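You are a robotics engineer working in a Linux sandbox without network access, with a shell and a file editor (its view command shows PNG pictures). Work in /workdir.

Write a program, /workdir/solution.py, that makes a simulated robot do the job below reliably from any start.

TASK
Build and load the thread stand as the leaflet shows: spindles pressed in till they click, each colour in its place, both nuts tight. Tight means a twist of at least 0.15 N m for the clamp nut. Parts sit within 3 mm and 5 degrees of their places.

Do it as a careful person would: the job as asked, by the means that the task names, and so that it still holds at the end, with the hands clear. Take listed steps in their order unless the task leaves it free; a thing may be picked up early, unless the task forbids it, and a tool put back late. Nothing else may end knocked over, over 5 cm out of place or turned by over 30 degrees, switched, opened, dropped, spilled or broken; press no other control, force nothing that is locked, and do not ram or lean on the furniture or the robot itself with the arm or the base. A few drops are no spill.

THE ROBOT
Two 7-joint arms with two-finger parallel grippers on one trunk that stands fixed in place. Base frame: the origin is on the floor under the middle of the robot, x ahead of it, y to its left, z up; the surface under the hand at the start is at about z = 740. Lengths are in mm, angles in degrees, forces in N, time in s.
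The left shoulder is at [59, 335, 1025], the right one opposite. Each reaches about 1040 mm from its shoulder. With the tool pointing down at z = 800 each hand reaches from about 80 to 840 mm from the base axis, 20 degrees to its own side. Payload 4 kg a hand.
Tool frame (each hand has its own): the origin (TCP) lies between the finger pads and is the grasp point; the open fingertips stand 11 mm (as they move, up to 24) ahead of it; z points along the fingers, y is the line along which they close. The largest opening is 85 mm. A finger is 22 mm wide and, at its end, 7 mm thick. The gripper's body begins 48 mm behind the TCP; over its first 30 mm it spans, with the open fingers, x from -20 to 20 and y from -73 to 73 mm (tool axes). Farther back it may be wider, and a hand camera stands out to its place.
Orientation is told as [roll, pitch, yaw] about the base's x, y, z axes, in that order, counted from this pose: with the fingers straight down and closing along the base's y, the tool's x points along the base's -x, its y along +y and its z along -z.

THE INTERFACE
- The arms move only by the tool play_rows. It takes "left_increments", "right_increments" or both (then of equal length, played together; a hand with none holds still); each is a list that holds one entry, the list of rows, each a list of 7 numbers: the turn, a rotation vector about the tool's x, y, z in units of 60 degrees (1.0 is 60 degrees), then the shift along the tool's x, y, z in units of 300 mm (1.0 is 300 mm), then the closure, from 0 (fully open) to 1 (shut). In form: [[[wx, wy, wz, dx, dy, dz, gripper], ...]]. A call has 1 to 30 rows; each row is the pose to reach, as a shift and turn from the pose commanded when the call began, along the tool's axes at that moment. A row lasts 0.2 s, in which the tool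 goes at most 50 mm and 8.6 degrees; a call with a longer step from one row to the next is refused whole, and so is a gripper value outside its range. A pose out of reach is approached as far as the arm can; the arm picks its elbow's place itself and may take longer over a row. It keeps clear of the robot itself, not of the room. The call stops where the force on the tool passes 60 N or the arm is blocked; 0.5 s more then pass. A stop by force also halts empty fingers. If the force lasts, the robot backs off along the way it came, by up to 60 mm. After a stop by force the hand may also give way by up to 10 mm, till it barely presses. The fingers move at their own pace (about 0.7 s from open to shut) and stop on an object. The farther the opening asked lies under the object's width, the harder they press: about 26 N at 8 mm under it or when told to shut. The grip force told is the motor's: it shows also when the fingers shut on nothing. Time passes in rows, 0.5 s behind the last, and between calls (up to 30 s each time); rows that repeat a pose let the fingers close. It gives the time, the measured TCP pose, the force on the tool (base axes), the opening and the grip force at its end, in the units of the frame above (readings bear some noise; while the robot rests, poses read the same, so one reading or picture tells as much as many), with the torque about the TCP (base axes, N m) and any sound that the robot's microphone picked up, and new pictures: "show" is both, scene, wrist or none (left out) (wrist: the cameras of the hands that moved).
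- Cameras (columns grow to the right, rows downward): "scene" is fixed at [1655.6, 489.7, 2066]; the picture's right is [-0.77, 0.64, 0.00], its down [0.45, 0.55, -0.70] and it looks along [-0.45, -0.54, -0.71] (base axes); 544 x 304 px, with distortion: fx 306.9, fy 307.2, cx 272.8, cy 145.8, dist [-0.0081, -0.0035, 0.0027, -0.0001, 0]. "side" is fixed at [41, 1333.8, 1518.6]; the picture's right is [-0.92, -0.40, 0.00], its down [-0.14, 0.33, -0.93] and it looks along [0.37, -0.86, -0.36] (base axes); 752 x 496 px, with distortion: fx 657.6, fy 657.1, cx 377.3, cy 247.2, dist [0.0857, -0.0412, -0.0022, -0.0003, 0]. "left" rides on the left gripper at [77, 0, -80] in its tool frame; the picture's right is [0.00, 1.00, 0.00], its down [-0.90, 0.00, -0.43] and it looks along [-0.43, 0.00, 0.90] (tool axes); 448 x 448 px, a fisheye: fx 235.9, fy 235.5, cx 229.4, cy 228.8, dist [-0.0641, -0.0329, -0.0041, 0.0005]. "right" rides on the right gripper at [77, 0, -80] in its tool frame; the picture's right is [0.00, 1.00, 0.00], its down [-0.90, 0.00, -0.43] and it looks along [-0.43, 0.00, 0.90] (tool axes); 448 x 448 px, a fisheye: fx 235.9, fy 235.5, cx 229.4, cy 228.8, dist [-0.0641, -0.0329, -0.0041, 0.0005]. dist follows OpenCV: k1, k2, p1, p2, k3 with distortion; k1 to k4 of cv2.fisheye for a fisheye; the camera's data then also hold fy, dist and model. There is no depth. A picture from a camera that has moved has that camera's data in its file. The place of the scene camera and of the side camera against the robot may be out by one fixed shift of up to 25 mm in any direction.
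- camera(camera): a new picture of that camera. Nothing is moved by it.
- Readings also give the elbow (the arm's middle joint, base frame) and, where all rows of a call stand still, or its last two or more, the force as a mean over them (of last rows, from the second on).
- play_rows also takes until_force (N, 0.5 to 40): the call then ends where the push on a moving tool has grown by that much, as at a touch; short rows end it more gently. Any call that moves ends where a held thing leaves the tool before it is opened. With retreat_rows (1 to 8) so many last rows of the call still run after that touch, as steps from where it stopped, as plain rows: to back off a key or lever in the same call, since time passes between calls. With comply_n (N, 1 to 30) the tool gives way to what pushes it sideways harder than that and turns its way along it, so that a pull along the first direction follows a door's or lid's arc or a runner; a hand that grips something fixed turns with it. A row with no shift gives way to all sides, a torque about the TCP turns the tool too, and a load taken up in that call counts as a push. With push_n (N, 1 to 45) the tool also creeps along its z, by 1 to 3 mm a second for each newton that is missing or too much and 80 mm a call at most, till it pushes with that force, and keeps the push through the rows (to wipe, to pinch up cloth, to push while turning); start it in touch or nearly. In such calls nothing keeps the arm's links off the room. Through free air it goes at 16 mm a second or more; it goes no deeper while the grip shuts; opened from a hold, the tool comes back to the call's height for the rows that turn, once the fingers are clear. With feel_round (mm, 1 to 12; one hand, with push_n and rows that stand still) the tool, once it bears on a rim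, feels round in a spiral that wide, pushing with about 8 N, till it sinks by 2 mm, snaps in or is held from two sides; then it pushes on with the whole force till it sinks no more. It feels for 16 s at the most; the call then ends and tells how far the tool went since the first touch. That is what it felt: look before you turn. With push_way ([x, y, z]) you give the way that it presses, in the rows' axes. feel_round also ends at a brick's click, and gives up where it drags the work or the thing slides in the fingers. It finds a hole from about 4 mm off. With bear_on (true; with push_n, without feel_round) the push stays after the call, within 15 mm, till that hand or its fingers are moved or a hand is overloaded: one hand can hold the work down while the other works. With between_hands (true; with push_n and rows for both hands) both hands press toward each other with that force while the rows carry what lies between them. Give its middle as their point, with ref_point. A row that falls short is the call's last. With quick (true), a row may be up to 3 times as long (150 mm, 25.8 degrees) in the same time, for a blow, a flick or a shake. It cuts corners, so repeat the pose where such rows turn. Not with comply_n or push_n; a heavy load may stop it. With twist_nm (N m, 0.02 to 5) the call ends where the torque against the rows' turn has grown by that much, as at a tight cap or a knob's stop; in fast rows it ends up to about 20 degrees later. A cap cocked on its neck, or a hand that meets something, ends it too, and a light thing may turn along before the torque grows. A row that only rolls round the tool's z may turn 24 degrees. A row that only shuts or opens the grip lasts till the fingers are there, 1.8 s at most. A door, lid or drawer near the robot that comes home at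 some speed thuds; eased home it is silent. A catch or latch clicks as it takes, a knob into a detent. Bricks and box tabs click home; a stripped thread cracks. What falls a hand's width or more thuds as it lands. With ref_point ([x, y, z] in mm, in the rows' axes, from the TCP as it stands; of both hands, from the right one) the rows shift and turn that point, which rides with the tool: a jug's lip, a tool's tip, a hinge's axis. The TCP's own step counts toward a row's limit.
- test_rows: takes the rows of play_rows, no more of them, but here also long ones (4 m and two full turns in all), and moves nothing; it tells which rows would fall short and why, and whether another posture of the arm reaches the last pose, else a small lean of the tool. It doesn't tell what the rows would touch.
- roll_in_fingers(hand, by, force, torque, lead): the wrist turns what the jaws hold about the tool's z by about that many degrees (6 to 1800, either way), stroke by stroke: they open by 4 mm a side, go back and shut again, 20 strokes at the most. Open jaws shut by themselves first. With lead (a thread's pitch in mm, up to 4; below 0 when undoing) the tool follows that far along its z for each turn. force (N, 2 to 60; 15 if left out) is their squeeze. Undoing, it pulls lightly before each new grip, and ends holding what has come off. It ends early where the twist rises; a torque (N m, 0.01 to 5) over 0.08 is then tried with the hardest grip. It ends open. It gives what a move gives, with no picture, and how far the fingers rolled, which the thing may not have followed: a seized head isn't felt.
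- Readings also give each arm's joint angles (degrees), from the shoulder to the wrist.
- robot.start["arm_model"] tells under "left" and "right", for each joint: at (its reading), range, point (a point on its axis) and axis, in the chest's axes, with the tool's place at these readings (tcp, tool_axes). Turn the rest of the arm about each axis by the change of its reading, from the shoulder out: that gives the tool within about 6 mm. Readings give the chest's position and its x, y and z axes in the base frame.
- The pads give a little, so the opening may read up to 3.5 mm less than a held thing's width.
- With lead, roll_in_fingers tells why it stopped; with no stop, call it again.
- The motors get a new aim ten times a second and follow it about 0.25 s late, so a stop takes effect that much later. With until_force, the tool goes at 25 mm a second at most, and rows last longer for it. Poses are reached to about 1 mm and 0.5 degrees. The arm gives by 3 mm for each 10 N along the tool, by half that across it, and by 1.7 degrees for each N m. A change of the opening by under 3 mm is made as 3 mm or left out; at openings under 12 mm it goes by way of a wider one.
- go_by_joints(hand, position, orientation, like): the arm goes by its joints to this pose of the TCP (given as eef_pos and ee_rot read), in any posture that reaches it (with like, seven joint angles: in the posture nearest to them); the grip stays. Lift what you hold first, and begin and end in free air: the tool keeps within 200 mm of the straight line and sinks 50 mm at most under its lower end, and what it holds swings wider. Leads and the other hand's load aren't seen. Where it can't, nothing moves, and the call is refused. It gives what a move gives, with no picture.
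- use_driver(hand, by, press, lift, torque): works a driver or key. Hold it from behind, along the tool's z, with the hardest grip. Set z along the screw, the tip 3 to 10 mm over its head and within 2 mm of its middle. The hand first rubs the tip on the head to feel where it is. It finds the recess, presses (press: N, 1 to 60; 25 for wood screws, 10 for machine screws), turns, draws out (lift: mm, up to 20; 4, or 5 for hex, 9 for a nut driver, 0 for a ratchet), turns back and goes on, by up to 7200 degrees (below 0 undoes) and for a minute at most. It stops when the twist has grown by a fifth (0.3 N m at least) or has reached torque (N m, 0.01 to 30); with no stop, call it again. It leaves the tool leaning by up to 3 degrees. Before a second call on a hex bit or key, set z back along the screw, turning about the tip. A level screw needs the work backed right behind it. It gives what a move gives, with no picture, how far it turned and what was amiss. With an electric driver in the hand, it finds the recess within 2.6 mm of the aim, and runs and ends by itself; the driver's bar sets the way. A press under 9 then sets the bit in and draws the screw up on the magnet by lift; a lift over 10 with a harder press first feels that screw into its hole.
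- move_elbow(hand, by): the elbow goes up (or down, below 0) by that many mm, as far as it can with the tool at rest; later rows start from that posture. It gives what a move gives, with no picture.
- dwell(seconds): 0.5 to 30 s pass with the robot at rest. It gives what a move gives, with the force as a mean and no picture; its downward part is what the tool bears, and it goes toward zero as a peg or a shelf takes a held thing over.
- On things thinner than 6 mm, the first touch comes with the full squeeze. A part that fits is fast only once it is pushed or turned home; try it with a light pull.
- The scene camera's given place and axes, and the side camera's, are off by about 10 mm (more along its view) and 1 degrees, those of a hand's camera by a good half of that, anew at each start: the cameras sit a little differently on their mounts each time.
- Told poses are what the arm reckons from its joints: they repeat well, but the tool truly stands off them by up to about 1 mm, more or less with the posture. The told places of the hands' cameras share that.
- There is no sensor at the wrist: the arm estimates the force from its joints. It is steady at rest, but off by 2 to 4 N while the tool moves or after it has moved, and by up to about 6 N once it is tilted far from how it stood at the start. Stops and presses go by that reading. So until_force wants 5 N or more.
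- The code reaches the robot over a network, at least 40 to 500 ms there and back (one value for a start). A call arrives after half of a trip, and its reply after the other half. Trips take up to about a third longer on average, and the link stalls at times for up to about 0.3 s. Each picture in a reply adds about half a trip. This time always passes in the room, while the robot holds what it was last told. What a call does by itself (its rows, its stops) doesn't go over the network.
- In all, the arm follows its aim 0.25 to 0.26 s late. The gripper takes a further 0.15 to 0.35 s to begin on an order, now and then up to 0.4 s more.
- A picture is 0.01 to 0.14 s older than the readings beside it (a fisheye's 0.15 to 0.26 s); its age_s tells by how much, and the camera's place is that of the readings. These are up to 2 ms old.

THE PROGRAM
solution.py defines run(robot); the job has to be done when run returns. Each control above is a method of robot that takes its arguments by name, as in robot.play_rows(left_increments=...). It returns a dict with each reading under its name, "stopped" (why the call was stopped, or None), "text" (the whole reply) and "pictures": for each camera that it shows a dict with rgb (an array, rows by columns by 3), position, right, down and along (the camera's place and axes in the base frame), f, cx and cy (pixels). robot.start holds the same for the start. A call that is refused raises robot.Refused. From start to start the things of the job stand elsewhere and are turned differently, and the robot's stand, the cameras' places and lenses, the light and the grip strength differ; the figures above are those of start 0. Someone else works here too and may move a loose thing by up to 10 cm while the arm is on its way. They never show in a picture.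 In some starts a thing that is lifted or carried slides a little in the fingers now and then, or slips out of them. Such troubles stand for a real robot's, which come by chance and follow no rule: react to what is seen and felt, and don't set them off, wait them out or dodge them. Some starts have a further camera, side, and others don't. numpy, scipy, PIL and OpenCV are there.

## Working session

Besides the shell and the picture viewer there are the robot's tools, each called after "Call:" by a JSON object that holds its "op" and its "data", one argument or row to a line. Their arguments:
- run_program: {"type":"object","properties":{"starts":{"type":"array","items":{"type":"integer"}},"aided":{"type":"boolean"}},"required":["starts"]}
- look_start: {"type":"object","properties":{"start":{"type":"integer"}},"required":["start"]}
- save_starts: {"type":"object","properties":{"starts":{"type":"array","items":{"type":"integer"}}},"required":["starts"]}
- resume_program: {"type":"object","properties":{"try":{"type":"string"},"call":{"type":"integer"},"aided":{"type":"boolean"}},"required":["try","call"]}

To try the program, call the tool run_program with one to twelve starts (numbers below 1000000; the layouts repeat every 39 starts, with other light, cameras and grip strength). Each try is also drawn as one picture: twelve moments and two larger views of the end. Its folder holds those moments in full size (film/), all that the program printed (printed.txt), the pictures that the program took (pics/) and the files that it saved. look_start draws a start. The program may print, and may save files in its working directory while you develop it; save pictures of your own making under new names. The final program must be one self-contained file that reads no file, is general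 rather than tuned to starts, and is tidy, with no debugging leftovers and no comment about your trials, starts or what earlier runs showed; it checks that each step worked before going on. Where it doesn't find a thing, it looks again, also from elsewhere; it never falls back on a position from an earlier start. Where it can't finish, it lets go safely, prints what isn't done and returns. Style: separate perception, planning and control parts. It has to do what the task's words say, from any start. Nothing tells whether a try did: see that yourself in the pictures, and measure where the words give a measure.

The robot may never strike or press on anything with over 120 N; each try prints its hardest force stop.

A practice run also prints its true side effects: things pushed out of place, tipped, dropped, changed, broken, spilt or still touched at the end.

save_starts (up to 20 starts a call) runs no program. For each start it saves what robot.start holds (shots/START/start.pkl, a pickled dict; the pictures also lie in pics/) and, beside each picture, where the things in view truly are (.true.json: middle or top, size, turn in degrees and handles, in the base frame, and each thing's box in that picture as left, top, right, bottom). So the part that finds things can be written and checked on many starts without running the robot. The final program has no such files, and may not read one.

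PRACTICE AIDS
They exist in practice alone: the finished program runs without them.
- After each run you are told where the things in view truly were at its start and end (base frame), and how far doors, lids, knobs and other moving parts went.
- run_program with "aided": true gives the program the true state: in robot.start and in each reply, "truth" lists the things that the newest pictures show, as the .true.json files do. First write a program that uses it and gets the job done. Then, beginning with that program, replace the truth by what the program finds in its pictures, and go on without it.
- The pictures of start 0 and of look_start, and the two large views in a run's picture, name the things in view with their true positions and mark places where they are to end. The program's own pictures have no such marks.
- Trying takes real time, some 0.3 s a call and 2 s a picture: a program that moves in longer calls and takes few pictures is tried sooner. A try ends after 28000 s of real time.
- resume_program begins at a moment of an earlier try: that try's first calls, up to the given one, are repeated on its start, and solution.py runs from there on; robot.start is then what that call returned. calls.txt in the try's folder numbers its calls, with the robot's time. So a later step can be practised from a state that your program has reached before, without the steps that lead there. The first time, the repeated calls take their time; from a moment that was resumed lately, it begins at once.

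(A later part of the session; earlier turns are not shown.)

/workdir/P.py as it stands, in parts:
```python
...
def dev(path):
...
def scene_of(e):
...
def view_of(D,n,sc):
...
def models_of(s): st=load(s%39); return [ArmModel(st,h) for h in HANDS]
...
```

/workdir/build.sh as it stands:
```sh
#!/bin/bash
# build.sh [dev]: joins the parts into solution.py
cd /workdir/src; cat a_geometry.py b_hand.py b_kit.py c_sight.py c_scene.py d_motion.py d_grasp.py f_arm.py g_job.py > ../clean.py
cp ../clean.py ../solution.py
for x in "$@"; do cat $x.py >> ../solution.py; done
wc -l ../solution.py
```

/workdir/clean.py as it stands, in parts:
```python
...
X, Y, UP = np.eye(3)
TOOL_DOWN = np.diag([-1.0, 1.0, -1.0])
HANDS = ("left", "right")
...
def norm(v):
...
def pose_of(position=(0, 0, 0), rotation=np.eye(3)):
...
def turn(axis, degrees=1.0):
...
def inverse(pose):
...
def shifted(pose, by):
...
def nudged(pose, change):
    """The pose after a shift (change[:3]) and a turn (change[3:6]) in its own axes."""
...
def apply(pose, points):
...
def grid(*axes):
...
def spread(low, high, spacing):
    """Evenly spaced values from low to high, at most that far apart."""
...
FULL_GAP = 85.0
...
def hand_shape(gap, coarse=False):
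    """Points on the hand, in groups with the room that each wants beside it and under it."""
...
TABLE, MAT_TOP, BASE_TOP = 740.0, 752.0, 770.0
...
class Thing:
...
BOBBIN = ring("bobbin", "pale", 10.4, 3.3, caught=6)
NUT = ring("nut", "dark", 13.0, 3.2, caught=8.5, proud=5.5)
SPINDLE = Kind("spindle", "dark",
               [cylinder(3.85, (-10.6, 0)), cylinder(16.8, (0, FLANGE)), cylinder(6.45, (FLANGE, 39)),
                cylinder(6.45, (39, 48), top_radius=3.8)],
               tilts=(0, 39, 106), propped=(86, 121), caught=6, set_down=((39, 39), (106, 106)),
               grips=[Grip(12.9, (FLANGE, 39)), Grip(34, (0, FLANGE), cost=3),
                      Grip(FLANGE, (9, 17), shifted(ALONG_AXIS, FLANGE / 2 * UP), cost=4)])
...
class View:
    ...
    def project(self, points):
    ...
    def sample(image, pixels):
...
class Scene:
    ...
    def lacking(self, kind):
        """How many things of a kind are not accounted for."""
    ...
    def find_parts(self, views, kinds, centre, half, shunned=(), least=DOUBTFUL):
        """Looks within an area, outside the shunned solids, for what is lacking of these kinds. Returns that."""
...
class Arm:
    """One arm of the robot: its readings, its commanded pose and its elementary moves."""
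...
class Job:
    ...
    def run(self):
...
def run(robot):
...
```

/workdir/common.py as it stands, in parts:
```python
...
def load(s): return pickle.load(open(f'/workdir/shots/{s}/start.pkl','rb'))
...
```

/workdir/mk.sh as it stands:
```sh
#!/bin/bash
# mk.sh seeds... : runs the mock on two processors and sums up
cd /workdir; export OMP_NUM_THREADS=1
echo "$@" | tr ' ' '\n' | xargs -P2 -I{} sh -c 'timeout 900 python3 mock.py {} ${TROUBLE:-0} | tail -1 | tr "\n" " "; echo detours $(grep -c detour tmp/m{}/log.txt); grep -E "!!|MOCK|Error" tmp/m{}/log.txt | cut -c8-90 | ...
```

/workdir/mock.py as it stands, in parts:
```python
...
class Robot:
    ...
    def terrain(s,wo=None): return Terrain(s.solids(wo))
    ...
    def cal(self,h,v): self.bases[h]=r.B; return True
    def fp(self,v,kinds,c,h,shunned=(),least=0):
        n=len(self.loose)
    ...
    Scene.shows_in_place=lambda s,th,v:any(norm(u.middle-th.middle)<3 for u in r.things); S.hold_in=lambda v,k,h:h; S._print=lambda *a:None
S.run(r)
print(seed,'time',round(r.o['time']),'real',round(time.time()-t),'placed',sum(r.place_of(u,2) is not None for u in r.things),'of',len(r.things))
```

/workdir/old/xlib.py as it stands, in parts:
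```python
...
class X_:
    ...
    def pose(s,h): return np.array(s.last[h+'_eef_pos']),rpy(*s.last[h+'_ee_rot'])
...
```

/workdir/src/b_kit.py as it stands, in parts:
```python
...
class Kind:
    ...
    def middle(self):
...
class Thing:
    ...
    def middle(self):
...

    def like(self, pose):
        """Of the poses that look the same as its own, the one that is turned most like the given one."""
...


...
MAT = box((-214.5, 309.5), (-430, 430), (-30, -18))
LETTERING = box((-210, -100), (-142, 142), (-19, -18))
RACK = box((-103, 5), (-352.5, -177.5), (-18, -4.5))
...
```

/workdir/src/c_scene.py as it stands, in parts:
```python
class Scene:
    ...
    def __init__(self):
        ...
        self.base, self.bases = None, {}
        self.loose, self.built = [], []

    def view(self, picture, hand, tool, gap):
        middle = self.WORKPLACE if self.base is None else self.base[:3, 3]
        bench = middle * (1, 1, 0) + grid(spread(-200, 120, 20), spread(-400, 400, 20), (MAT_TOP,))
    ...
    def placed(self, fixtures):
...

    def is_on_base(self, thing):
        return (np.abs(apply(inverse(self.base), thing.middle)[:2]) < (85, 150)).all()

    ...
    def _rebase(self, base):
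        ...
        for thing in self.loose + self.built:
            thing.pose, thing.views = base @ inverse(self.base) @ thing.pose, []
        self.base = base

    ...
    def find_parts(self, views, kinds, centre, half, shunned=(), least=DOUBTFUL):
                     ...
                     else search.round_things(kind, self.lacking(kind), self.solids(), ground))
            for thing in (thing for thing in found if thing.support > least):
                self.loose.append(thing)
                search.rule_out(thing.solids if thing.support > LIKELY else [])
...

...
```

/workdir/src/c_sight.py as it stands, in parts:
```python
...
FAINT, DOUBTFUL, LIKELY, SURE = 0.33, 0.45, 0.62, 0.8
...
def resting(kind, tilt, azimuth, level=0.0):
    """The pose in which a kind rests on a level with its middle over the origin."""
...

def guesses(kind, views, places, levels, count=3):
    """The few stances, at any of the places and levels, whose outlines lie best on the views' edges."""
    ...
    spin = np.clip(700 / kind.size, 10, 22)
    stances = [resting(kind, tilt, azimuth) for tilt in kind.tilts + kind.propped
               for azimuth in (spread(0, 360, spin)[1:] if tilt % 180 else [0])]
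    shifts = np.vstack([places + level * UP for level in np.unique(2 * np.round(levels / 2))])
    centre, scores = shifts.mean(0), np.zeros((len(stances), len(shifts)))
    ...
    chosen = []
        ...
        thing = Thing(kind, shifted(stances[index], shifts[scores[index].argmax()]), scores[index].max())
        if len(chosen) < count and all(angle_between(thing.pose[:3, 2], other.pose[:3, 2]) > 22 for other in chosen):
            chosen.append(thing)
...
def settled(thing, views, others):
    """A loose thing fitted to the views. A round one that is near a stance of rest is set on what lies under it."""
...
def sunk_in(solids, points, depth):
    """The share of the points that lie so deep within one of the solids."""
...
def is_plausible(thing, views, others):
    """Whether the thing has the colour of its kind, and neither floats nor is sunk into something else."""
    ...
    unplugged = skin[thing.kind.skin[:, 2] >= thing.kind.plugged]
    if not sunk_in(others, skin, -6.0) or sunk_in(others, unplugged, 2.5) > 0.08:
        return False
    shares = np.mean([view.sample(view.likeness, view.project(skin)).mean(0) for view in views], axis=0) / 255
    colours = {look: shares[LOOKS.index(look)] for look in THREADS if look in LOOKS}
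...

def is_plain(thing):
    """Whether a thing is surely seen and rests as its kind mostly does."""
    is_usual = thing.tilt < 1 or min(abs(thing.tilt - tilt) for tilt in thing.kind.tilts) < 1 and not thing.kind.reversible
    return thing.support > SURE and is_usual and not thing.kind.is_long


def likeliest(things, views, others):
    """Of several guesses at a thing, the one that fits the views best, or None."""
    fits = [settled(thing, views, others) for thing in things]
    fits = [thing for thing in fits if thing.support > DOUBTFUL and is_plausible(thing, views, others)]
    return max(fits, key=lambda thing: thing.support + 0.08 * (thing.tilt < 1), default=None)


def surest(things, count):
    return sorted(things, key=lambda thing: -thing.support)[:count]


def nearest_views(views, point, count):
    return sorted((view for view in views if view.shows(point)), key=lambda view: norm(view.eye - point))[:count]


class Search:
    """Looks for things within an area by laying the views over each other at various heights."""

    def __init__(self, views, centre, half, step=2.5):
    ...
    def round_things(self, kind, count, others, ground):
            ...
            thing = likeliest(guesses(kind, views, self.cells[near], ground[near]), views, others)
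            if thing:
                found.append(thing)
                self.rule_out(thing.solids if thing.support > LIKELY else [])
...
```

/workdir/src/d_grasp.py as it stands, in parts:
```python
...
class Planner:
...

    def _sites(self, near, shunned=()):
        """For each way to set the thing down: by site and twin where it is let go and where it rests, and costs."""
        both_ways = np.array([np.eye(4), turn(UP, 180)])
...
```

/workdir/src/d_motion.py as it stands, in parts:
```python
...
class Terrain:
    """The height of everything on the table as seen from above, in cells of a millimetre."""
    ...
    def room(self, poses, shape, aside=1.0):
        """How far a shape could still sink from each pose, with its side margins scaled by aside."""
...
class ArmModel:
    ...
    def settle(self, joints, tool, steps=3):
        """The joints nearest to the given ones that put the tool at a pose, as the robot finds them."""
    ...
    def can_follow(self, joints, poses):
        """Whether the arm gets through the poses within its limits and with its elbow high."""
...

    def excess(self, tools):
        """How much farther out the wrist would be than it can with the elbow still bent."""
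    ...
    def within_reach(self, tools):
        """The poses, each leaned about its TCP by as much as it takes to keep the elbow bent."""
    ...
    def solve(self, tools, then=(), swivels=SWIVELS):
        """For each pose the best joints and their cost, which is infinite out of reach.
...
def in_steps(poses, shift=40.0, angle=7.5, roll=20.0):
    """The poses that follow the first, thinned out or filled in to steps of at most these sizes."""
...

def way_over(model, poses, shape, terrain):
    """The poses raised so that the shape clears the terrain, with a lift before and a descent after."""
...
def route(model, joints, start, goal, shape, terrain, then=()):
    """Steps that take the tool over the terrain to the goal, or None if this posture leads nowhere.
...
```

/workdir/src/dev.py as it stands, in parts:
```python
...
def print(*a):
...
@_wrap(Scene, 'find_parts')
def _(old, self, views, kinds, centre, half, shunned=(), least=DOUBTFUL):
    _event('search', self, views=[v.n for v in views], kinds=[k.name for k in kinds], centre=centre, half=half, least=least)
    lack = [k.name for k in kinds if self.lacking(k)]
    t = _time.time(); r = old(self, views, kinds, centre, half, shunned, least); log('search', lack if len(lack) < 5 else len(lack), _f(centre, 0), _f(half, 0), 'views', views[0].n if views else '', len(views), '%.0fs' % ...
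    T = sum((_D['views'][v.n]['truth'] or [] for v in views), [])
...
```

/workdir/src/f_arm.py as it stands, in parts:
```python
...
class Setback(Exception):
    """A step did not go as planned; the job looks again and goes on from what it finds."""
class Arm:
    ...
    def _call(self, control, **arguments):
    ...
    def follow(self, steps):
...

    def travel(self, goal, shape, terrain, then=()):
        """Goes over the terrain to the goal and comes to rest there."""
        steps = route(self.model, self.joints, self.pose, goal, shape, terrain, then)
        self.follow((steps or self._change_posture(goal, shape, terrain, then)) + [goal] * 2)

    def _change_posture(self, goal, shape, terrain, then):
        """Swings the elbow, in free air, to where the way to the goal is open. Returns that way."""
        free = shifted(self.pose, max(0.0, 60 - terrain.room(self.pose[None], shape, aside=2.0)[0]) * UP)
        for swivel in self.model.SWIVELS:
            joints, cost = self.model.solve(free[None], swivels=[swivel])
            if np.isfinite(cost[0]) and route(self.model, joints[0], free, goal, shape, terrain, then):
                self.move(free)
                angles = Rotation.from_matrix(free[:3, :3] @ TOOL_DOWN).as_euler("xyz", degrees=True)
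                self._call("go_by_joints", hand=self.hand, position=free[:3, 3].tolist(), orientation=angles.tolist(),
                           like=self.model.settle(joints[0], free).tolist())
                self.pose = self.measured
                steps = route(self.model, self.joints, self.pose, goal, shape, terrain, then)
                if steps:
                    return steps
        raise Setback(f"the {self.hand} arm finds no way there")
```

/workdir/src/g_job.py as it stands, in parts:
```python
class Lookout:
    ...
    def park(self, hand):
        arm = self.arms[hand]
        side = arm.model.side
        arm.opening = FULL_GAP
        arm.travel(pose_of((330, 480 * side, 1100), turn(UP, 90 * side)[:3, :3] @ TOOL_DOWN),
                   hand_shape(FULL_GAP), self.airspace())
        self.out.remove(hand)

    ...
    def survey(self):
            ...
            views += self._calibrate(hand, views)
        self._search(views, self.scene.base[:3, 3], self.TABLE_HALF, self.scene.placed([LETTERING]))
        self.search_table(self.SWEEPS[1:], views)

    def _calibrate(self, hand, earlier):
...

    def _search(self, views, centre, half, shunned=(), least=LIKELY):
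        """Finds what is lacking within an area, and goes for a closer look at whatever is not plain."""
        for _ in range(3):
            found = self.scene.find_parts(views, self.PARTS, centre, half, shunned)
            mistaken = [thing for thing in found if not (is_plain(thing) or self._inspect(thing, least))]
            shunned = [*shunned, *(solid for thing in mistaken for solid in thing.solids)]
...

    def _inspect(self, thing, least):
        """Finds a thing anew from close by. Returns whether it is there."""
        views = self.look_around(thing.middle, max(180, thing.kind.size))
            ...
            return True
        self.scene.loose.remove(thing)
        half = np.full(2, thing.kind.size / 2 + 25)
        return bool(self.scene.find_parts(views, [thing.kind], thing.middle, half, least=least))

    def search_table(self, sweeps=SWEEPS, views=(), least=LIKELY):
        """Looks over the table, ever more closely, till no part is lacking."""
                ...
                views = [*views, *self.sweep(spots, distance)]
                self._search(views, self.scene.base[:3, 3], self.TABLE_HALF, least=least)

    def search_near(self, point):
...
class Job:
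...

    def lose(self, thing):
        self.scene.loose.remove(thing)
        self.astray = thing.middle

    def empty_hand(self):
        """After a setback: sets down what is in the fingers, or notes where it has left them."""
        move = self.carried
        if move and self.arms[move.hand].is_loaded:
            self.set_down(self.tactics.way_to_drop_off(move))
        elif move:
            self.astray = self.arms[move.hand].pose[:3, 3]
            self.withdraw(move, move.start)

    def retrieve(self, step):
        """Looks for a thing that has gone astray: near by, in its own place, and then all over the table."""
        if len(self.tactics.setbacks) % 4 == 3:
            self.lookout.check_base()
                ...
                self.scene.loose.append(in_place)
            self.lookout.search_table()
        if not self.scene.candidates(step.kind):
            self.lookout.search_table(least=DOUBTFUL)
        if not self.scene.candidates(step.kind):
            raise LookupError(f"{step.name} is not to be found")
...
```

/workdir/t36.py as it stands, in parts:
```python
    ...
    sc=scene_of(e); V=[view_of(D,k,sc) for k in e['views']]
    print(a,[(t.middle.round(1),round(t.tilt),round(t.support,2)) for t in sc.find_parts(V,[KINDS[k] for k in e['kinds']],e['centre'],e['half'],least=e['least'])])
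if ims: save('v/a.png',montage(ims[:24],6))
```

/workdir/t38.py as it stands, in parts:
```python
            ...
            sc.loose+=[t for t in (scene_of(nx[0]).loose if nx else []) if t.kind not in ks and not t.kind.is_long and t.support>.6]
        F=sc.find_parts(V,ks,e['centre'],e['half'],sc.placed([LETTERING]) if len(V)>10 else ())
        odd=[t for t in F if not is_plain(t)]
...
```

View /workdir/v/a.png

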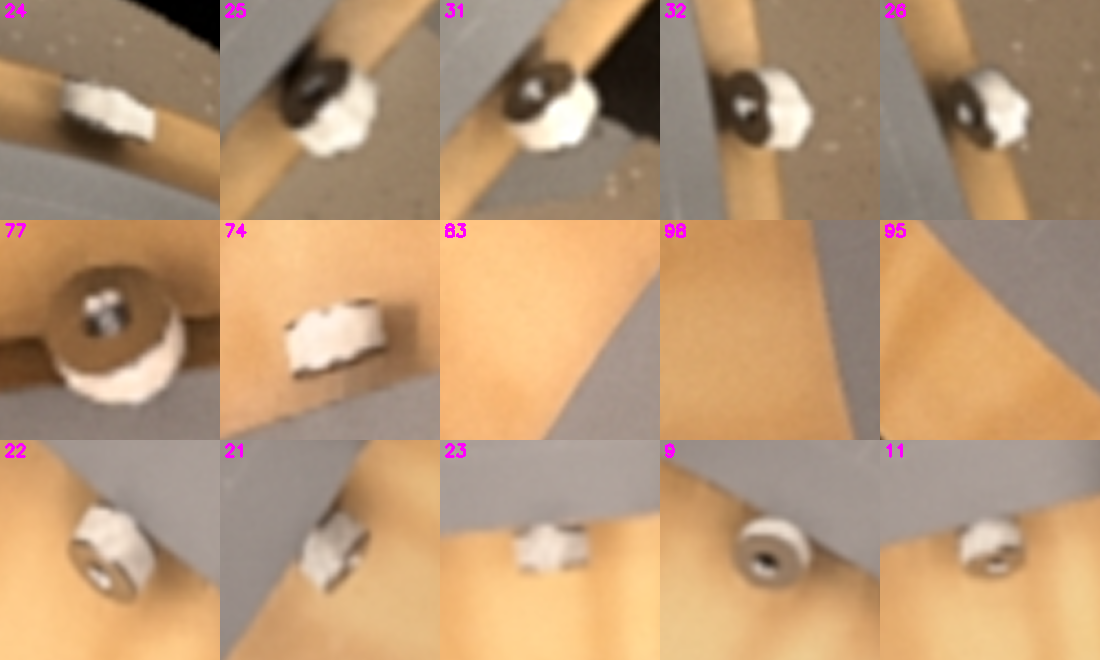

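```bash
cd /workdir && export OMP_NUM_THREADS=1 && cat > t40.py <<'E'
from P import *
import P
def flat(thing,views):
    side=spread(-.4,.4,.03)*thing.kind.size
    pts=thing.middle*(1,1,0)+grid(side,side,(MAT_TOP,))
    return np.corrcoef([v.sample(v.image,v.project(pts)).mean(1) for v in views]).min()
_l=P.likeliest; R=[]
def likeliest(things,views,others):
    t=_l(things,views,others)
    if t: R.append((t,flat(t,views),len(views)))
    return t
P.likeliest=likeliest
for path in sys.argv[1:]:
    D=dev(path); done=0
    for e in D['events']:
        if e['name']!='search' or len(e['views'])>25 or len(e['views'])>10 and done: continue
        sc=scene_of(e); ks=[k for k in (NUT,BOBBIN,SPINDLE) if k.name in e['kinds'] and sc.lacking(k)]
        if not ks: continue
        V=[view_of(D,k,sc) for k in e['views']]; done|=len(V)>10; R.clear()
        sc.find_parts(V,ks,e['centre'],e['half'])
        L=[(t,f) for t,f,n in R if abs(apply(inverse(sc.base),t.middle)[0]+155)<55 and abs(apply(inverse(sc.base),t.middle)[1])<142]
        print(path[5:].replace('_start',':'),len(V),'off: max %.2f'%max([f for t,f,n in R if (t,f) not in L],default=0),'lettering:',['%s %.2f/%.2f'%(t.kind.name[0],t.support,f) for t,f in L],flush=True)
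E
(timeout 550 python3 t40.py runs/014_start17 runs/014_start12 runs/014_start0 > tmp/a.txt 2>&1 &) ; timeout 550 python3 t40.py runs/015_start{17,20,5,29,4,21}; sleep 3; cat tmp/a.txt
```

```text
015:17 20 off: max 0.69 lettering: ['b 0.74/0.87', 'b 0.49/0.81']
015:20 20 off: max 0.71 lettering: ['n 0.50/0.20', 'b 0.62/0.88']
015:20 3 off: max 0.51 lettering: []
015:20 3 off: max 0.00 lettering: []
015:20 3 off: max 0.00 lettering: []
015:20 3 off: max 0.00 lettering: []
015:5 20 off: max 0.74 lettering: ['b 0.65/0.96', 'b 0.64/0.87']
015:5 2 off: max 0.67 lettering: []
015:5 3 off: max 0.47 lettering: []
015:5 3 off: max 0.32 lettering: []
015:29 20 off: max 0.79 lettering: ['n 0.52/-0.02', 'n 0.49/0.35', 'n 0.57/0.23', 'n 0.58/-0.03', 'b 0.75/0.82']
015:29 3 off: max 0.51 lettering: []
015:4 20 off: max 0.79 lettering: ['n 0.50/0.07', 'b 0.68/0.85']
015:21 20 off: max 0.72 lettering: ['b 0.66/0.95', 'b 0.51/0.95', 'b 0.63/0.93']
015:21 3 off: max 0.58 lettering: []
015:21 3 off: max -0.14 lettering: []
014:17 20 off: max 0.70 lettering: ['b 0.47/0.22', 'b 0.48/0.14', 'b 0.71/0.91', 'b 0.51/0.80']
014:17 3 off: max 0.81 lettering: []
014:17 3 off: max 0.47 lettering: ['s 0.51/0.48']
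014:17 3 off: max 0.84 lettering: ['b 0.48/0.96']
014:17 3 off: max 0.00 lettering: ['b 0.66/0.93', 'b 0.67/0.97', 'b 0.54/0.81']
014:17 3 off: max 0.00 lettering: ['b 0.55/0.97', 'b 0.46/0.98', 'b 0.52/0.97']
014:17 3 off: max -0.19 lettering: ['b 0.58/0.96', 'b 0.53/0.51']
014:17 3 off: max 0.17 lettering: ['b 0.57/0.97']
014:17 3 off: max 0.88 lettering: ['b 0.54/0.97', 'b 0.59/0.85']
014:17 3 off: max 0.00 lettering: ['b 0.58/0.95', 'b 0.59/0.95']
014:17 3 off: max 0.40 lettering: ['b 0.59/0.98', 'b 0.56/0.96', 'b 0.55/0.85']
014:17 3 off: max 0.00 lettering: ['b 0.55/0.97']
014:12 20 off: max 0.77 lettering: ['b 0.50/0.18', 'b 0.59/0.78']
014:12 3 off: max 0.62 lettering: []
014:12 3 off: max 0.63 lettering: []
014:12 3 off: max 0.61 lettering: []
014:12 3 off: max 0.62 lettering: []
014:0 20 off: max 0.79 lettering: ['b 0.50/0.30', 'b 0.53/0.27', 'b 0.57/0.92', 'b 0.55/0.83', 'b 0.57/0.78']
014:0 3 off: max 0.41 lettering: []
014:0 3 off: max 0.68 lettering: []
014:0 3 off: max 0.41 lettering: []
014:0 3 off: max 0.43 lettering: []
```

```bash
cd /workdir && python3 - <<'E'
def sub(p,*pairs):
    s=open(p).read()
    for a,b in zip(pairs[::2],pairs[1::2]):
        assert s.count(a)==1,(p,a,s.count(a)); s=s.replace(a,b)
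    open(p,'w').write(s)
sub('src/c_sight.py',
'''def guesses(kind, views, places, levels, count=3):''','''def guesses(kind, views, places, levels, count=4):''',
'''    stances = [resting(kind, tilt, azimuth) for tilt in kind.tilts + kind.propped
               for azimuth in (spread(0, 360, spin)[1:] if tilt % 180 else [0])]
''','''    stances = [resting(kind, tilt, azimuth) for tilt in kind.tilts + kind.propped
               for azimuth in (spread(0, 180 if tilt == 90 else 360, spin)[1:] if tilt % 180 else [0])]
''',
'''other.pose[:3, 2]) > 22 for other in chosen):''','''other.pose[:3, 2]) > 15 for other in chosen):''',
'''    if not sunk_in(others, skin, -6.0) or sunk_in(others, unplugged, 2.5) > 0.08:
        return False
''','''    is_double = thing.kind.is_long and sunk_in(others, thing.middle[None], 1.0)
    if is_double or not sunk_in(others, skin, -6.0) or sunk_in(others, unplugged, 2.5) > 0.08:
        return False
''',
'''def is_plain(thing):
    """Whether a thing is surely seen and rests as its kind mostly does."""
    is_usual = thing.tilt < 1 or min(abs(thing.tilt - tilt) for tilt in thing.kind.tilts) < 1 and not thing.kind.reversible
    return thing.support > SURE and is_usual and not thing.kind.is_long
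''','''def is_printed(thing):
    """Whether what looks like a thing is a flat pattern on the mat, which all its views have alike."""
    side = thing.kind.size * spread(-0.4, 0.4, 0.03)
    points = thing.middle * (1, 1, 0) + grid(side, side, (MAT_TOP,))
    patches = [view.sample(view.image, view.project(points)).mean(1) for view in thing.views]
    return thing.support < SURE and np.corrcoef(patches).min() > 0.82


def is_plain(thing):
    """Whether a thing is surely seen and rests as its kind mostly does."""
    usual = (0,) if thing.kind.reversible else thing.kind.tilts
    return thing.support > SURE and min(abs(thing.tilt - tilt) for tilt in usual) < 1 and not thing.kind.is_long
''',
'''            if thing:
                found.append(thing)''','''            if thing and not is_printed(thing):
                found.append(thing)''',
'''def surest(things, count):''','''def surest(things, count=None):''')
sub('src/c_scene.py',
'''        self.loose, self.built = [], []
''','''        self.loose, self.built = [], []
        self.doubtful = []      # sightings to make do with if no better ones turn up
        self.missed = []        # things that were not to be had where they seemed to be
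''',
'''    def is_on_base(self, thing):''','''    def lose(self, thing):
        self.loose.remove(thing)
        self.missed.append(thing)

    def doubt(self, thing):
        self.loose.remove(thing)
        self.doubtful.append(thing)

    def make_do(self):
        """Takes the surest of the doubtful sightings for what is still lacking."""
        for thing in surest(self.doubtful):
            if self.lacking(thing.kind) and not any(map(thing.is_at, self.loose)):
                self.loose.append(thing)
        self.doubtful = []

    def is_on_base(self, thing):''',
'''shunned=(), least=DOUBTFUL):''','''shunned=()):''',
'''            for thing in (thing for thing in found if thing.support > least):
''','''            for thing in found:
                thing.support -= 0.1 * sum(map(thing.is_at, self.missed))
''')
sub('src/b_kit.py',
'''    def like(self, pose):''','''    def is_at(self, other):
        return other.kind is self.kind and norm(other.middle - self.middle) < 15

    def like(self, pose):''')
sub('src/g_job.py',
'''        self._search(views, self.scene.base[:3, 3], self.TABLE_HALF, self.scene.placed([LETTERING]))
        self.search_table(self.SWEEPS[1:], views)
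''','''        shunned = self.scene.placed([UNDER_BAR])
        self._search(views, self.scene.base[:3, 3], self.TABLE_HALF, shunned)
        self.search_table(self.SWEEPS[1:], views, shunned)
''',
'''shunned=(), least=LIKELY):
        """Finds what''','''shunned=()):
        """Finds what''',
'''self._inspect(thing, least))]''','''self._inspect(thing))]''',
'''    def _inspect(self, thing, least):
        """Finds a thing anew from close by. Returns whether it is there."""''','''    def _inspect(self, thing):
        """Finds a thing anew from close by. Returns whether it is likely to be there."""''',
'''        half = np.full(2, thing.kind.size / 2 + 25)
        return bool(self.scene.find_parts(views, [thing.kind], thing.middle, half, least=least))

    def search_table(self, sweeps=SWEEPS, views=(), least=LIKELY):''','''        found = self.scene.find_parts(views, [thing.kind], thing.middle, np.full(2, thing.kind.size / 2 + 25))
        for doubtful in (thing for thing in found if thing.support < LIKELY):
            self.scene.doubt(doubtful)
        return any(thing in self.scene.loose for thing in found)

    def search_table(self, sweeps=SWEEPS, views=(), shunned=()):''',
'''self.TABLE_HALF, least=least)
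''','''self.TABLE_HALF, shunned)
        self.scene.make_do()
''',
'''        self.scene.loose.remove(thing)
        self.astray = thing.middle

    def empty''','''        self.scene.lose(thing)
        self.astray = thing.middle

    def empty''',
'''            self.lookout.search_table(least=DOUBTFUL)
''','''            self.lookout.search_table()
''')
sub('src/b_kit.py','LETTERING =','UNDER_BAR =')
sub('src/dev.py','shunned=(), least=DOUBTFUL):','shunned=()):',', least=least)',', least=0)','shunned, least);','shunned);')
sub('mock.py','shunned=(),least=0)','shunned=())')
sub('t36.py',",least=e['least']",'')
sub('t38.py','LETTERING','UNDER_BAR')
E
grep -n "tilts=" src/b_kit.py | cut -c1-140; export OMP_NUM_THREADS=1; (timeout 550 python3 t38.py nut,bobbin runs/014_start* > tmp/r14_new.txt 2>&1 &) ; timeout 550 python3 t38.py nut,bobbin runs/015_start* > tmp/r15_new.txt 2>&1; sleep 15; cat tmp/r14_new.txt tmp/r15_new.txt
```

```text
103:                [opening(7, 68), opening(7, 0, facing=-1)], tilts=(0, 94, 180), propped=(70, 115), caught=22,
109:                tilts=(0, 90), propped=(42,), reversible=True, set_down=((0, 0), (20, 0), (35, 0), (90, 90)),
128:               tilts=(0, 39, 106), propped=(86, 121), caught=6, set_down=((39, 39), (106, 106)),
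134:            tilts=(0, 90), plugged=29, caught=14, twins=4, set_down=((0, 0), (90, 90)),
014:0 v 1 20 3/3 bobbin [308, 127, 758] t0 az68 0.79 4s
014:12 v 1 20 3/3 bobbin [395, 431, 747] t84 az93 0.67 4s
014:13 v 3 20 3/3 bobbin [511, 526, 750] t34 az17 0.71 4s
014:17 v 1 20 3/3 bobbin [325, 220, 750] t90 az175 0.53 4s
014:17 v 66 3 0/1  1s
014:17 v 71 3 0/1  1s
014:17 v 75 3 1/1 bobbin [355, -82, 762] t90 az91 0.52 1s
014:17 v 80 3 1/1 bobbin [480, -185, 782] t37 az150 0.50 1s
014:17 v 85 3 1/1 bobbin [520, -198, 760] t38 az3 0.45 1s
014:17 v 89 3 1/1 bobbin [356, -88, 760] t72 az175 0.62 1s
014:17 v 93 3 0/1  1s
014:17 v 97 3 1/1 bobbin [356, -88, 761] t70 az175 0.63 1s
014:17 v 101 3 0/1  1s
014:20 v 1 20 3/3 nut [331, -145, 751] t42 az178 0.58 4s
014:20 v 87 3 1/1 nut [327, -146, 753] t90 az-174 0.57 1s
014:21 v 1 20 3/3 bobbin [543, 246, 758] t0 az16 0.75 3s
014:3 v 1 20 3/3 nut [282, -338, 754] t39 az-179 0.90 2s
014:5 v 1 20 3/3 bobbin [537, 324, 746] t0 az79 0.63 4s
014:6 v 1 20 3/3 nut [278, -188, 753] t90 az-2 0.53 3s
014:6 v 106 3 1/1 nut [277, -187, 753] t90 az176 0.75 1s
014:9 v 1 20 3/3 nut [334, -280, 754] t49 az-178 0.83 | bobbin [528, 246, 758] t0 az24 0.75 3s
015:13 v 1 20 3/3 bobbin [511, 526, 749] t29 az26 0.73 4s
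015:17 v 1 20 3/3 bobbin [323, 218, 750] t90 az-141 0.50 4s
015:20 v 1 20 3/3 nut [330, -145, 750] t43 az176 0.56 4s
015:20 v 36 3 1/1 nut [327, -145, 753] t90 az-175 0.60 1s
015:20 v 85 3 0/1  0s
015:20 v 160 3 1/1 nut [333, -145, 752] t77 az3 0.46 0s
015:21 v 1 20 3/3 bobbin [543, 246, 758] t0 az16 0.75 3s
015:29 v 1 20 3/3 nut [732, 36, 758] t0 az76 0.67 4s
015:3 v 1 20 3/3 nut [282, -338, 753] t38 az177 0.95 3s
015:3 v 42 2 1/1 nut [282, -338, 754] t38 az178 0.98 0s
015:31 v 1 20 3/3 nut [384, -293, 753] t90 az0 0.84 | bobbin [650, 193, 758] t0 az36 0.72 4s
015:31 v 33 3 1/1 nut [383, -294, 753] t90 az-0 0.93 0s
015:4 v 1 20 3/3 nut [475, -157, 758] t0 az-17 0.75 | bobbin [667, 263, 758] t0 az-73 0.57 5s
015:5 v 1 20 3/3 bobbin [538, 323, 749] t36 az93 0.78 4s
015:5 v 32 3 1/1 bobbin [537, 324, 750] t40 az88 0.76 0s
015:9 v 1 20 3/3 nut [334, -280, 754] t48 az-177 0.71 | bobbin [529, 246, 758] t0 az57 0.78 4s
015:9 v 30 3 1/1 nut [334, -279, 754] t49 az-179 0.95 0s
```

```bash
cd /workdir && cat > sub.py <<'E'
def sub(p,*pairs):
    s=open(p).read()
    for a,b in zip(pairs[::2],pairs[1::2]):
        assert s.count(a)==1,(p,a,s.count(a)); s=s.replace(a,b)
    open(p,'w').write(s)
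E
python3 - <<'E'
from sub import sub
sub('src/c_sight.py',
'''    """Of several guesses at a thing, the one that fits the views best, or None."""
    fits = [settled(thing, views, others) for thing in things]
    fits = [thing for thing in fits if thing.support > DOUBTFUL and is_plausible(thing, views, others)]
    return max(fits, key=lambda thing: thing.support + 0.08 * (thing.tilt < 1), default=None)
''','''    """Of several guesses at a thing, the one that fits the views best, or None.

    A ring's outline changes little as it leans, so an unsure fit from close by is shaken for a better one.
    """
    def merit(thing):
        return (thing.support + 0.08 * (thing.tilt < 1)) * is_plausible(thing, views, others)

    if not things:
        return None
    best = max((settled(thing, views, others) for thing in things), key=merit)
    for change in np.random.default_rng(0).normal(0, (2.5, 2.5, 1, 12, 12, 12), (24, 6)):
        if best.kind.reversible and 0.3 < best.support < SURE and norm(views[0].eye - best.middle) < 240:
            frame = pose_of(best.middle)
            shaken = Thing(best.kind, nudged(frame, change) @ inverse(frame) @ best.pose)
            best = max(best, settled(shaken, views, others), key=merit)
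    return best if best.support > DOUBTFUL and merit(best) else None
''')
E
export OMP_NUM_THREADS=1; (timeout 550 python3 t38.py nut,bobbin runs/014_start* > tmp/r14_new2.txt 2>&1 &) ; timeout 550 python3 t38.py nut,bobbin runs/015_start* > tmp/r15_new2.txt 2>&1; sleep 45; diff <(cat tmp/r14_new.txt tmp/r15_new.txt | sed 's/ [0-9]*s$//') <(cat tmp/r14_new2.txt tmp/r15_new2.txt| sed 's/ [0-9]*s$//') | grep '^>'; awk '{print $NF}' tmp/r1[45]_new2.txt | tr '\n' ' '
```

```text
> 014:17 v 80 3 1/1 bobbin [480, -185, 782] t41 az159 0.51
> 014:17 v 101 3 1/1 bobbin [486, 23, 781] t66 az99 0.47
> 015:20 v 36 3 1/1 nut [327, -145, 753] t90 az5 0.60
> 015:20 v 160 3 1/1 nut [329, -145, 750] t59 az8 0.50
> 015:5 v 32 3 1/1 bobbin [537, 324, 750] t38 az87 0.79
3s 3s 5s 4s 2s 1s 2s 2s 1s 1s 2s 1s 2s 5s 1s 4s 3s 6s 3s 2s 3s 4s 4s 5s 2s 1s 1s 4s 4s 3s 0s 5s 0s 6s 5s 1s 5s 0s 
```

```bash
cd /workdir && python3 - <<'E'
from sub import sub
s=open('src/c_sight.py').read()
a=s.index('    """Of several guesses at a thing, the one that fits the views best, or None.'); b=s.index('def surest(')
s=s[:a]+'''    """Of several guesses at a thing, the one that fits the views best, or None."""
    fits = [settled(thing, views, others) for thing in things]
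    fits = [thing for thing in fits if thing.support > DOUBTFUL and is_plausible(thing, views, others)]
    return max(fits, key=lambda thing: thing.support + 0.08 * (thing.tilt < 1), default=None)


'''+s[b:]
open('src/c_sight.py','w').write(s)
sub('src/g_job.py','''        self.scene.loose.remove(thing)
        found = self.scene.find_parts(''','''        thing.support /= 2
        self.scene.doubt(thing)
        found = self.scene.find_parts(''')
sub('src/c_scene.py','''            thing.pose, thing.views = base''','''            thing.pose, thing.views = base''')
E
./build.sh dev; (ORACLE=1 N=8 ./mk.sh 31 23 29 4 34 37 21 36 > tmp/mk_or.txt 2>&1); cat tmp/mk_or.txt
```

```text
2196 ../solution.py
31 time 1113 real 92 placed 18 of 18 detours 6
      1 !!  spindle 2: the right arm finds no way there
      2 MOCK go_by_joints
23 time 1214 real 95 placed 18 of 18 detours 8
      1 MOCK go_by_joints
      1 !!  spindle 6: the right arm finds no way there
      1 MOCK go_by_joints
29 time 1036 real 90 placed 18 of 18 detours 5
      2 MOCK go_by_joints
4 time 1132 real 105 placed 18 of 18 detours 7
      1 MOCK go_by_joints
34 time 1070 real 92 placed 18 of 18 detours 5
      2 MOCK go_by_joints
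37 time 981 real 80 placed 18 of 18 detours 3
21 time 804 real 95 placed 12 of 17 detours 5
      1 !! Stopped: the purple cone is not to be found. Not done: the purple cone, the left
36 time 1044 real 87 placed 18 of 18 detours 4
```

```bash
cd /workdir && export OMP_NUM_THREADS=1 && python3 - <<'E'
from sub import sub
sub('mock.py','S.run(r)\n','''_cp=Arm._change_posture
def cp(self,goal,shape,terrain,then):
    try: return _cp(self,goal,shape,terrain,then)
    except Setback:
        pickle.dump((self.hand,self.joints,self.pose,goal,shape,terrain._widened[0],then),open('noway.pkl','wb'))
        if os.environ.get('HALT'): os._exit(0)
        raise
Arm._change_posture=cp
S.run(r)
''')
E
HALT=1 ORACLE=1 ./mk.sh 31 23 >/dev/null; cat > t41.py <<'E'
from P import *
for s in map(int,sys.argv[1:]):
    hand,q,T,goal,shape,H,then=pickle.load(open(f'tmp/m{s}/noway.pkl','rb')); m=models_of(s%39)[HANDS.index(hand)]; ter=Terrain([]); ter._widened={0:H}
    print(s,'q',q.round(),'T',T[:3,3].round(),T[:3,2],'goal',goal[:3,3].round(),goal[:3,2],'limits',m.limits.T.tolist())
    free=shifted(T,max(0,60-ter.room(T[None],shape,aside=2.)[0])*UP)
    for sw in m.SWIVELS:
        a,c=m.solve(free[None],swivels=[sw]); b,d=m.solve(goal[None],swivels=[sw]); print(sw,a[0].round(),c.round(1),b[0].round(),d.round(1),np.isfinite(d[0]) and m.can_follow(m.settle(b[0],goal),in_steps([goal,*then])))
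E
python3 t41.py 31 23
```

```text
31 q [  40.   56.  -11.  120.  140.   72. -169.] T [592.  -2. 846.] [ 0.93  0.16 -0.34] goal [ 463. -465.  852.] [ 0.27 -0.03 -0.96] limits [[-175.0, -126.0, -175.0, 2.0, -175.0, -117.0, -175.0], [175.0, 126.0, 175.0, 145.0, 175.0, 117.0, 175.0]]
0 [  48.   44.    1.  121.  136.   59. -168.] [2.3] [ -21.   24.    1.  122.  -12.   20. -155.] [2.2] False
15 [  33.   46.  -20.  121.  135.   69. -156.] [0.9] [-45.  27. -31. 122.  30.  22. 165.] [1.9] False
30 [  21.   52.  -38.  121.  136.   79. -145.] [0.6] [-60.  35. -55. 122.  55.  32. 141.] [1.] True
45 [  12.   60.  -54.  121.  139.   88. -135.] [1.] [-68.  44. -71. 122.  67.  45. 130.] [1.] True
-15 [0. 0. 0. 0. 0. 0. 0.] [inf] [   4.   27.   34.  122.  -46.   27. -122.] [1.7] False
-30 [ 76.  52.  41. 121. 148.  41. 162.] [2.3] [  19.   35.   57.  122.  -63.   39. -106.] [1.] True
23 q [ -3.  76. -35.  27.  45.  82. -33.] T [ 779. -349.  783.] [ 0.03 -0.19 -0.98] goal [ 504. -443.  823.] [ 0.16  0.93 -0.33] limits [[-175.0, -126.0, -175.0, 2.0, -175.0, -117.0, -175.0], [175.0, 126.0, 175.0, 145.0, 175.0, 117.0, 175.0]]
0 [0. 0. 0. 0. 0. 0. 0.] [inf] [-44.  68.   2.  78. -50.  91. 154.] [0.6] True
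15 [0. 0. 0. 0. 0. 0. 0.] [inf] [-53.  69. -14.  78. -39.  83. 147.] [0.2] True
30 [0. 0. 0. 0. 0. 0. 0.] [inf] [-60.  73. -29.  78. -27.  77. 137.] [0.6] True
45 [0. 0. 0. 0. 0. 0. 0.] [inf] [-67.  78. -43.  78. -15.  73. 127.] [1.3] True
-15 [0. 0. 0. 0. 0. 0. 0.] [inf] [-35.  69.  18.  78. -60. 100. 160.] [1.7] True
-30 [0. 0. 0. 0. 0. 0. 0.] [inf] [-27.  73.  33.  78. -69. 110. 165.] [3.] False
```

```bash
cd /workdir && export OMP_NUM_THREADS=1 && python3 - <<'E'
from sub import sub
s=open('src/f_arm.py').read()
a=s.index('    def travel(')
s=s[:a]+'''    def travel(self, goal, shape, terrain, then=()):
        """Goes over the terrain to the goal and comes to rest there, if need be by way of an easy pose."""
        if not self._go(goal, shape, terrain, then):
            easy = in_free_air(self.model, self.model.upright(480, 200, 950), shape, terrain)
            if not (self._go(easy, shape, terrain) and self._go(goal, shape, terrain, then)):
                raise Setback(f"the {self.hand} arm finds no way there")

    def _go(self, goal, shape, terrain, then=()):
        """Returns whether there was a way to the goal."""
        steps = (route(self.model, self.joints, self.pose, goal, shape, terrain, then)
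                 or self._change_posture(goal, shape, terrain, then))
        if steps:
            self.follow(steps + [goal] * 2)
        return bool(steps)

    def _change_posture(self, goal, shape, terrain, then):
        """Swings the elbow, in free air, to where the way to the goal is open. Returns that way, or None."""
        free = in_free_air(self.model, self.pose, shape, terrain)
        for swivel in self.model.SWIVELS:
            joints, cost = self.model.solve(free[None], swivels=[swivel])
            if np.isfinite(cost[0]) and route(self.model, joints[0], free, goal, shape, terrain, then):
                self.move(free)
                angles = Rotation.from_matrix(free[:3, :3] @ TOOL_DOWN).as_euler("xyz", degrees=True)
                self._call("go_by_joints", hand=self.hand, position=free[:3, 3].tolist(), orientation=angles.tolist(),
                           like=self.model.settle(joints[0], free).tolist())
                self.pose = self.measured
                steps = route(self.model, self.joints, self.pose, goal, shape, terrain, then)
                if steps:
                    return steps
        return None
'''
open('src/f_arm.py','w').write(s)
sub('src/d_motion.py','''    def excess(self, tools):''','''    def upright(self, x, outward, z):
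        """A pose on the arm's own side with the tool straight down and the wrist in the middle of its range."""
        return pose_of((x, self.side * outward, z), turn(UP, 90 * self.side)[:3, :3] @ TOOL_DOWN)

    def excess(self, tools):''',
'''def way_over(model''','''def in_free_air(model, pose, shape, terrain, room=60.0):
    """The pose raised till the shape has so much room under it."""
    lack = max(0.0, room - terrain.room(pose[None], shape, aside=2.0)[0])
    return model.within_reach([shifted(pose, lack * UP)])[0]


def way_over(model''')
sub('src/g_job.py','''        side = arm.model.side
        arm.opening = FULL_GAP
        arm.travel(pose_of((330, 480 * side, 1100), turn(UP, 90 * side)[:3, :3] @ TOOL_DOWN),
                   hand_shape(FULL_GAP), self.airspace())
''','''        arm.opening = FULL_GAP
        arm.travel(arm.model.upright(330, 480, 1100), hand_shape(FULL_GAP), self.airspace())
''')
s=open('mock.py').read(); a=s.index('_cp=Arm'); b=s.index('S.run(r)'); open('mock.py','w').write(s[:a]+s[b:])
E
python3 - <<'E'
from P import *
for m in models_of(0): print(m.solve(m.upright(480,200,950)[None]))
E
./build.sh dev; ORACLE=1 ./mk.sh 31 23; grep -A4 -B3 "480.0,-200.0" tmp/m31/log.txt tmp/m23/log.txt | cut -c1-150
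```

```text
(array([[18.39, 24.01,  1.63, 94.8 , -0.12, 60.71, 73.32]]), array([0.17]))
(array([[18.87, 24.39,  2.23, 94.33,  0.51, 60.7 , 73.44]]), array([0.17]))
2214 ../solution.py
31 time 1118 real 80 placed 18 of 18 detours 5
      1 MOCK joint limit [-12.  77. -31.  12.  28. 103. 102.]
23 time 1197 real 83 placed 18 of 18 detours 6
      2 MOCK go_by_joints
tmp/m31/log.txt- 138.6     > play r 4  [591.8,-2.4,846.2] [-0.0,70.0,-170.0] F [0.0,0.0,0.0] gap 26.9 
tmp/m31/log.txt- 139.6     > play r 1  [591.8,-2.4,846.2] [-0.0,70.0,-170.0] F [0.0,0.0,0.0] gap 85.0 
tmp/m31/log.txt- 139.6 PLAN spindle 2: spindle right detour to [458.0,-407.0,764.0] tilt 39 cost 8.1 from [481.0,-467.0,764.0] tilt 106 tool 16 51 hol
tmp/m31/log.txt: 146.0     > play r 28  [480.0,-200.0,950.0] [0.0,-0.0,-90.0] F [0.0,0.0,0.0] gap 85.0 
tmp/m31/log.txt- 150.2     > play r 17  [463.4,-465.4,852.1] [0.0,-16.0,-7.0] F [0.0,0.0,0.0] gap 85.0 
tmp/m31/log.txt- 151.2     > play r 1  [463.4,-465.4,852.1] [0.0,-16.0,-7.0] F [0.0,0.0,0.0] gap 26.9 
tmp/m31/log.txt- 152.4     > play r 2  [463.4,-465.4,817.1] [0.0,-16.0,-7.0] F [0.0,0.0,0.0] gap 26.9 
tmp/m31/log.txt- 155.0     > play r 9 {'until_force': 10.0} [472.7,-466.5,783.4] [0.0,-16.0,-7.0] F [0.0,0.0,0.0] gap 26.9 
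```

```bash
cd /workdir && sed -i 's/with the tool straight down and the wrist in the middle of its range/with the tool straight down and all joints far from their limits/' src/d_motion.py && cat >> src/dev.py <<'E'
import ctypes as _ct
try: _ct.CDLL('libc.so.6').mallopt(-3, 1500000)
except Exception: pass
E
./build.sh dev; ./mk.sh 20 17; free -m | head -2
```

```text
2217 ../solution.py
20 time 1093 real 147 placed 18 of 18 detours 5
17 time 1135 real 147 placed 18 of 18 detours 6
      3 MOCK go_by_joints
               total        used        free      shared  buff/cache   available
Mem:            3984         432        3089          13         689        3552
```

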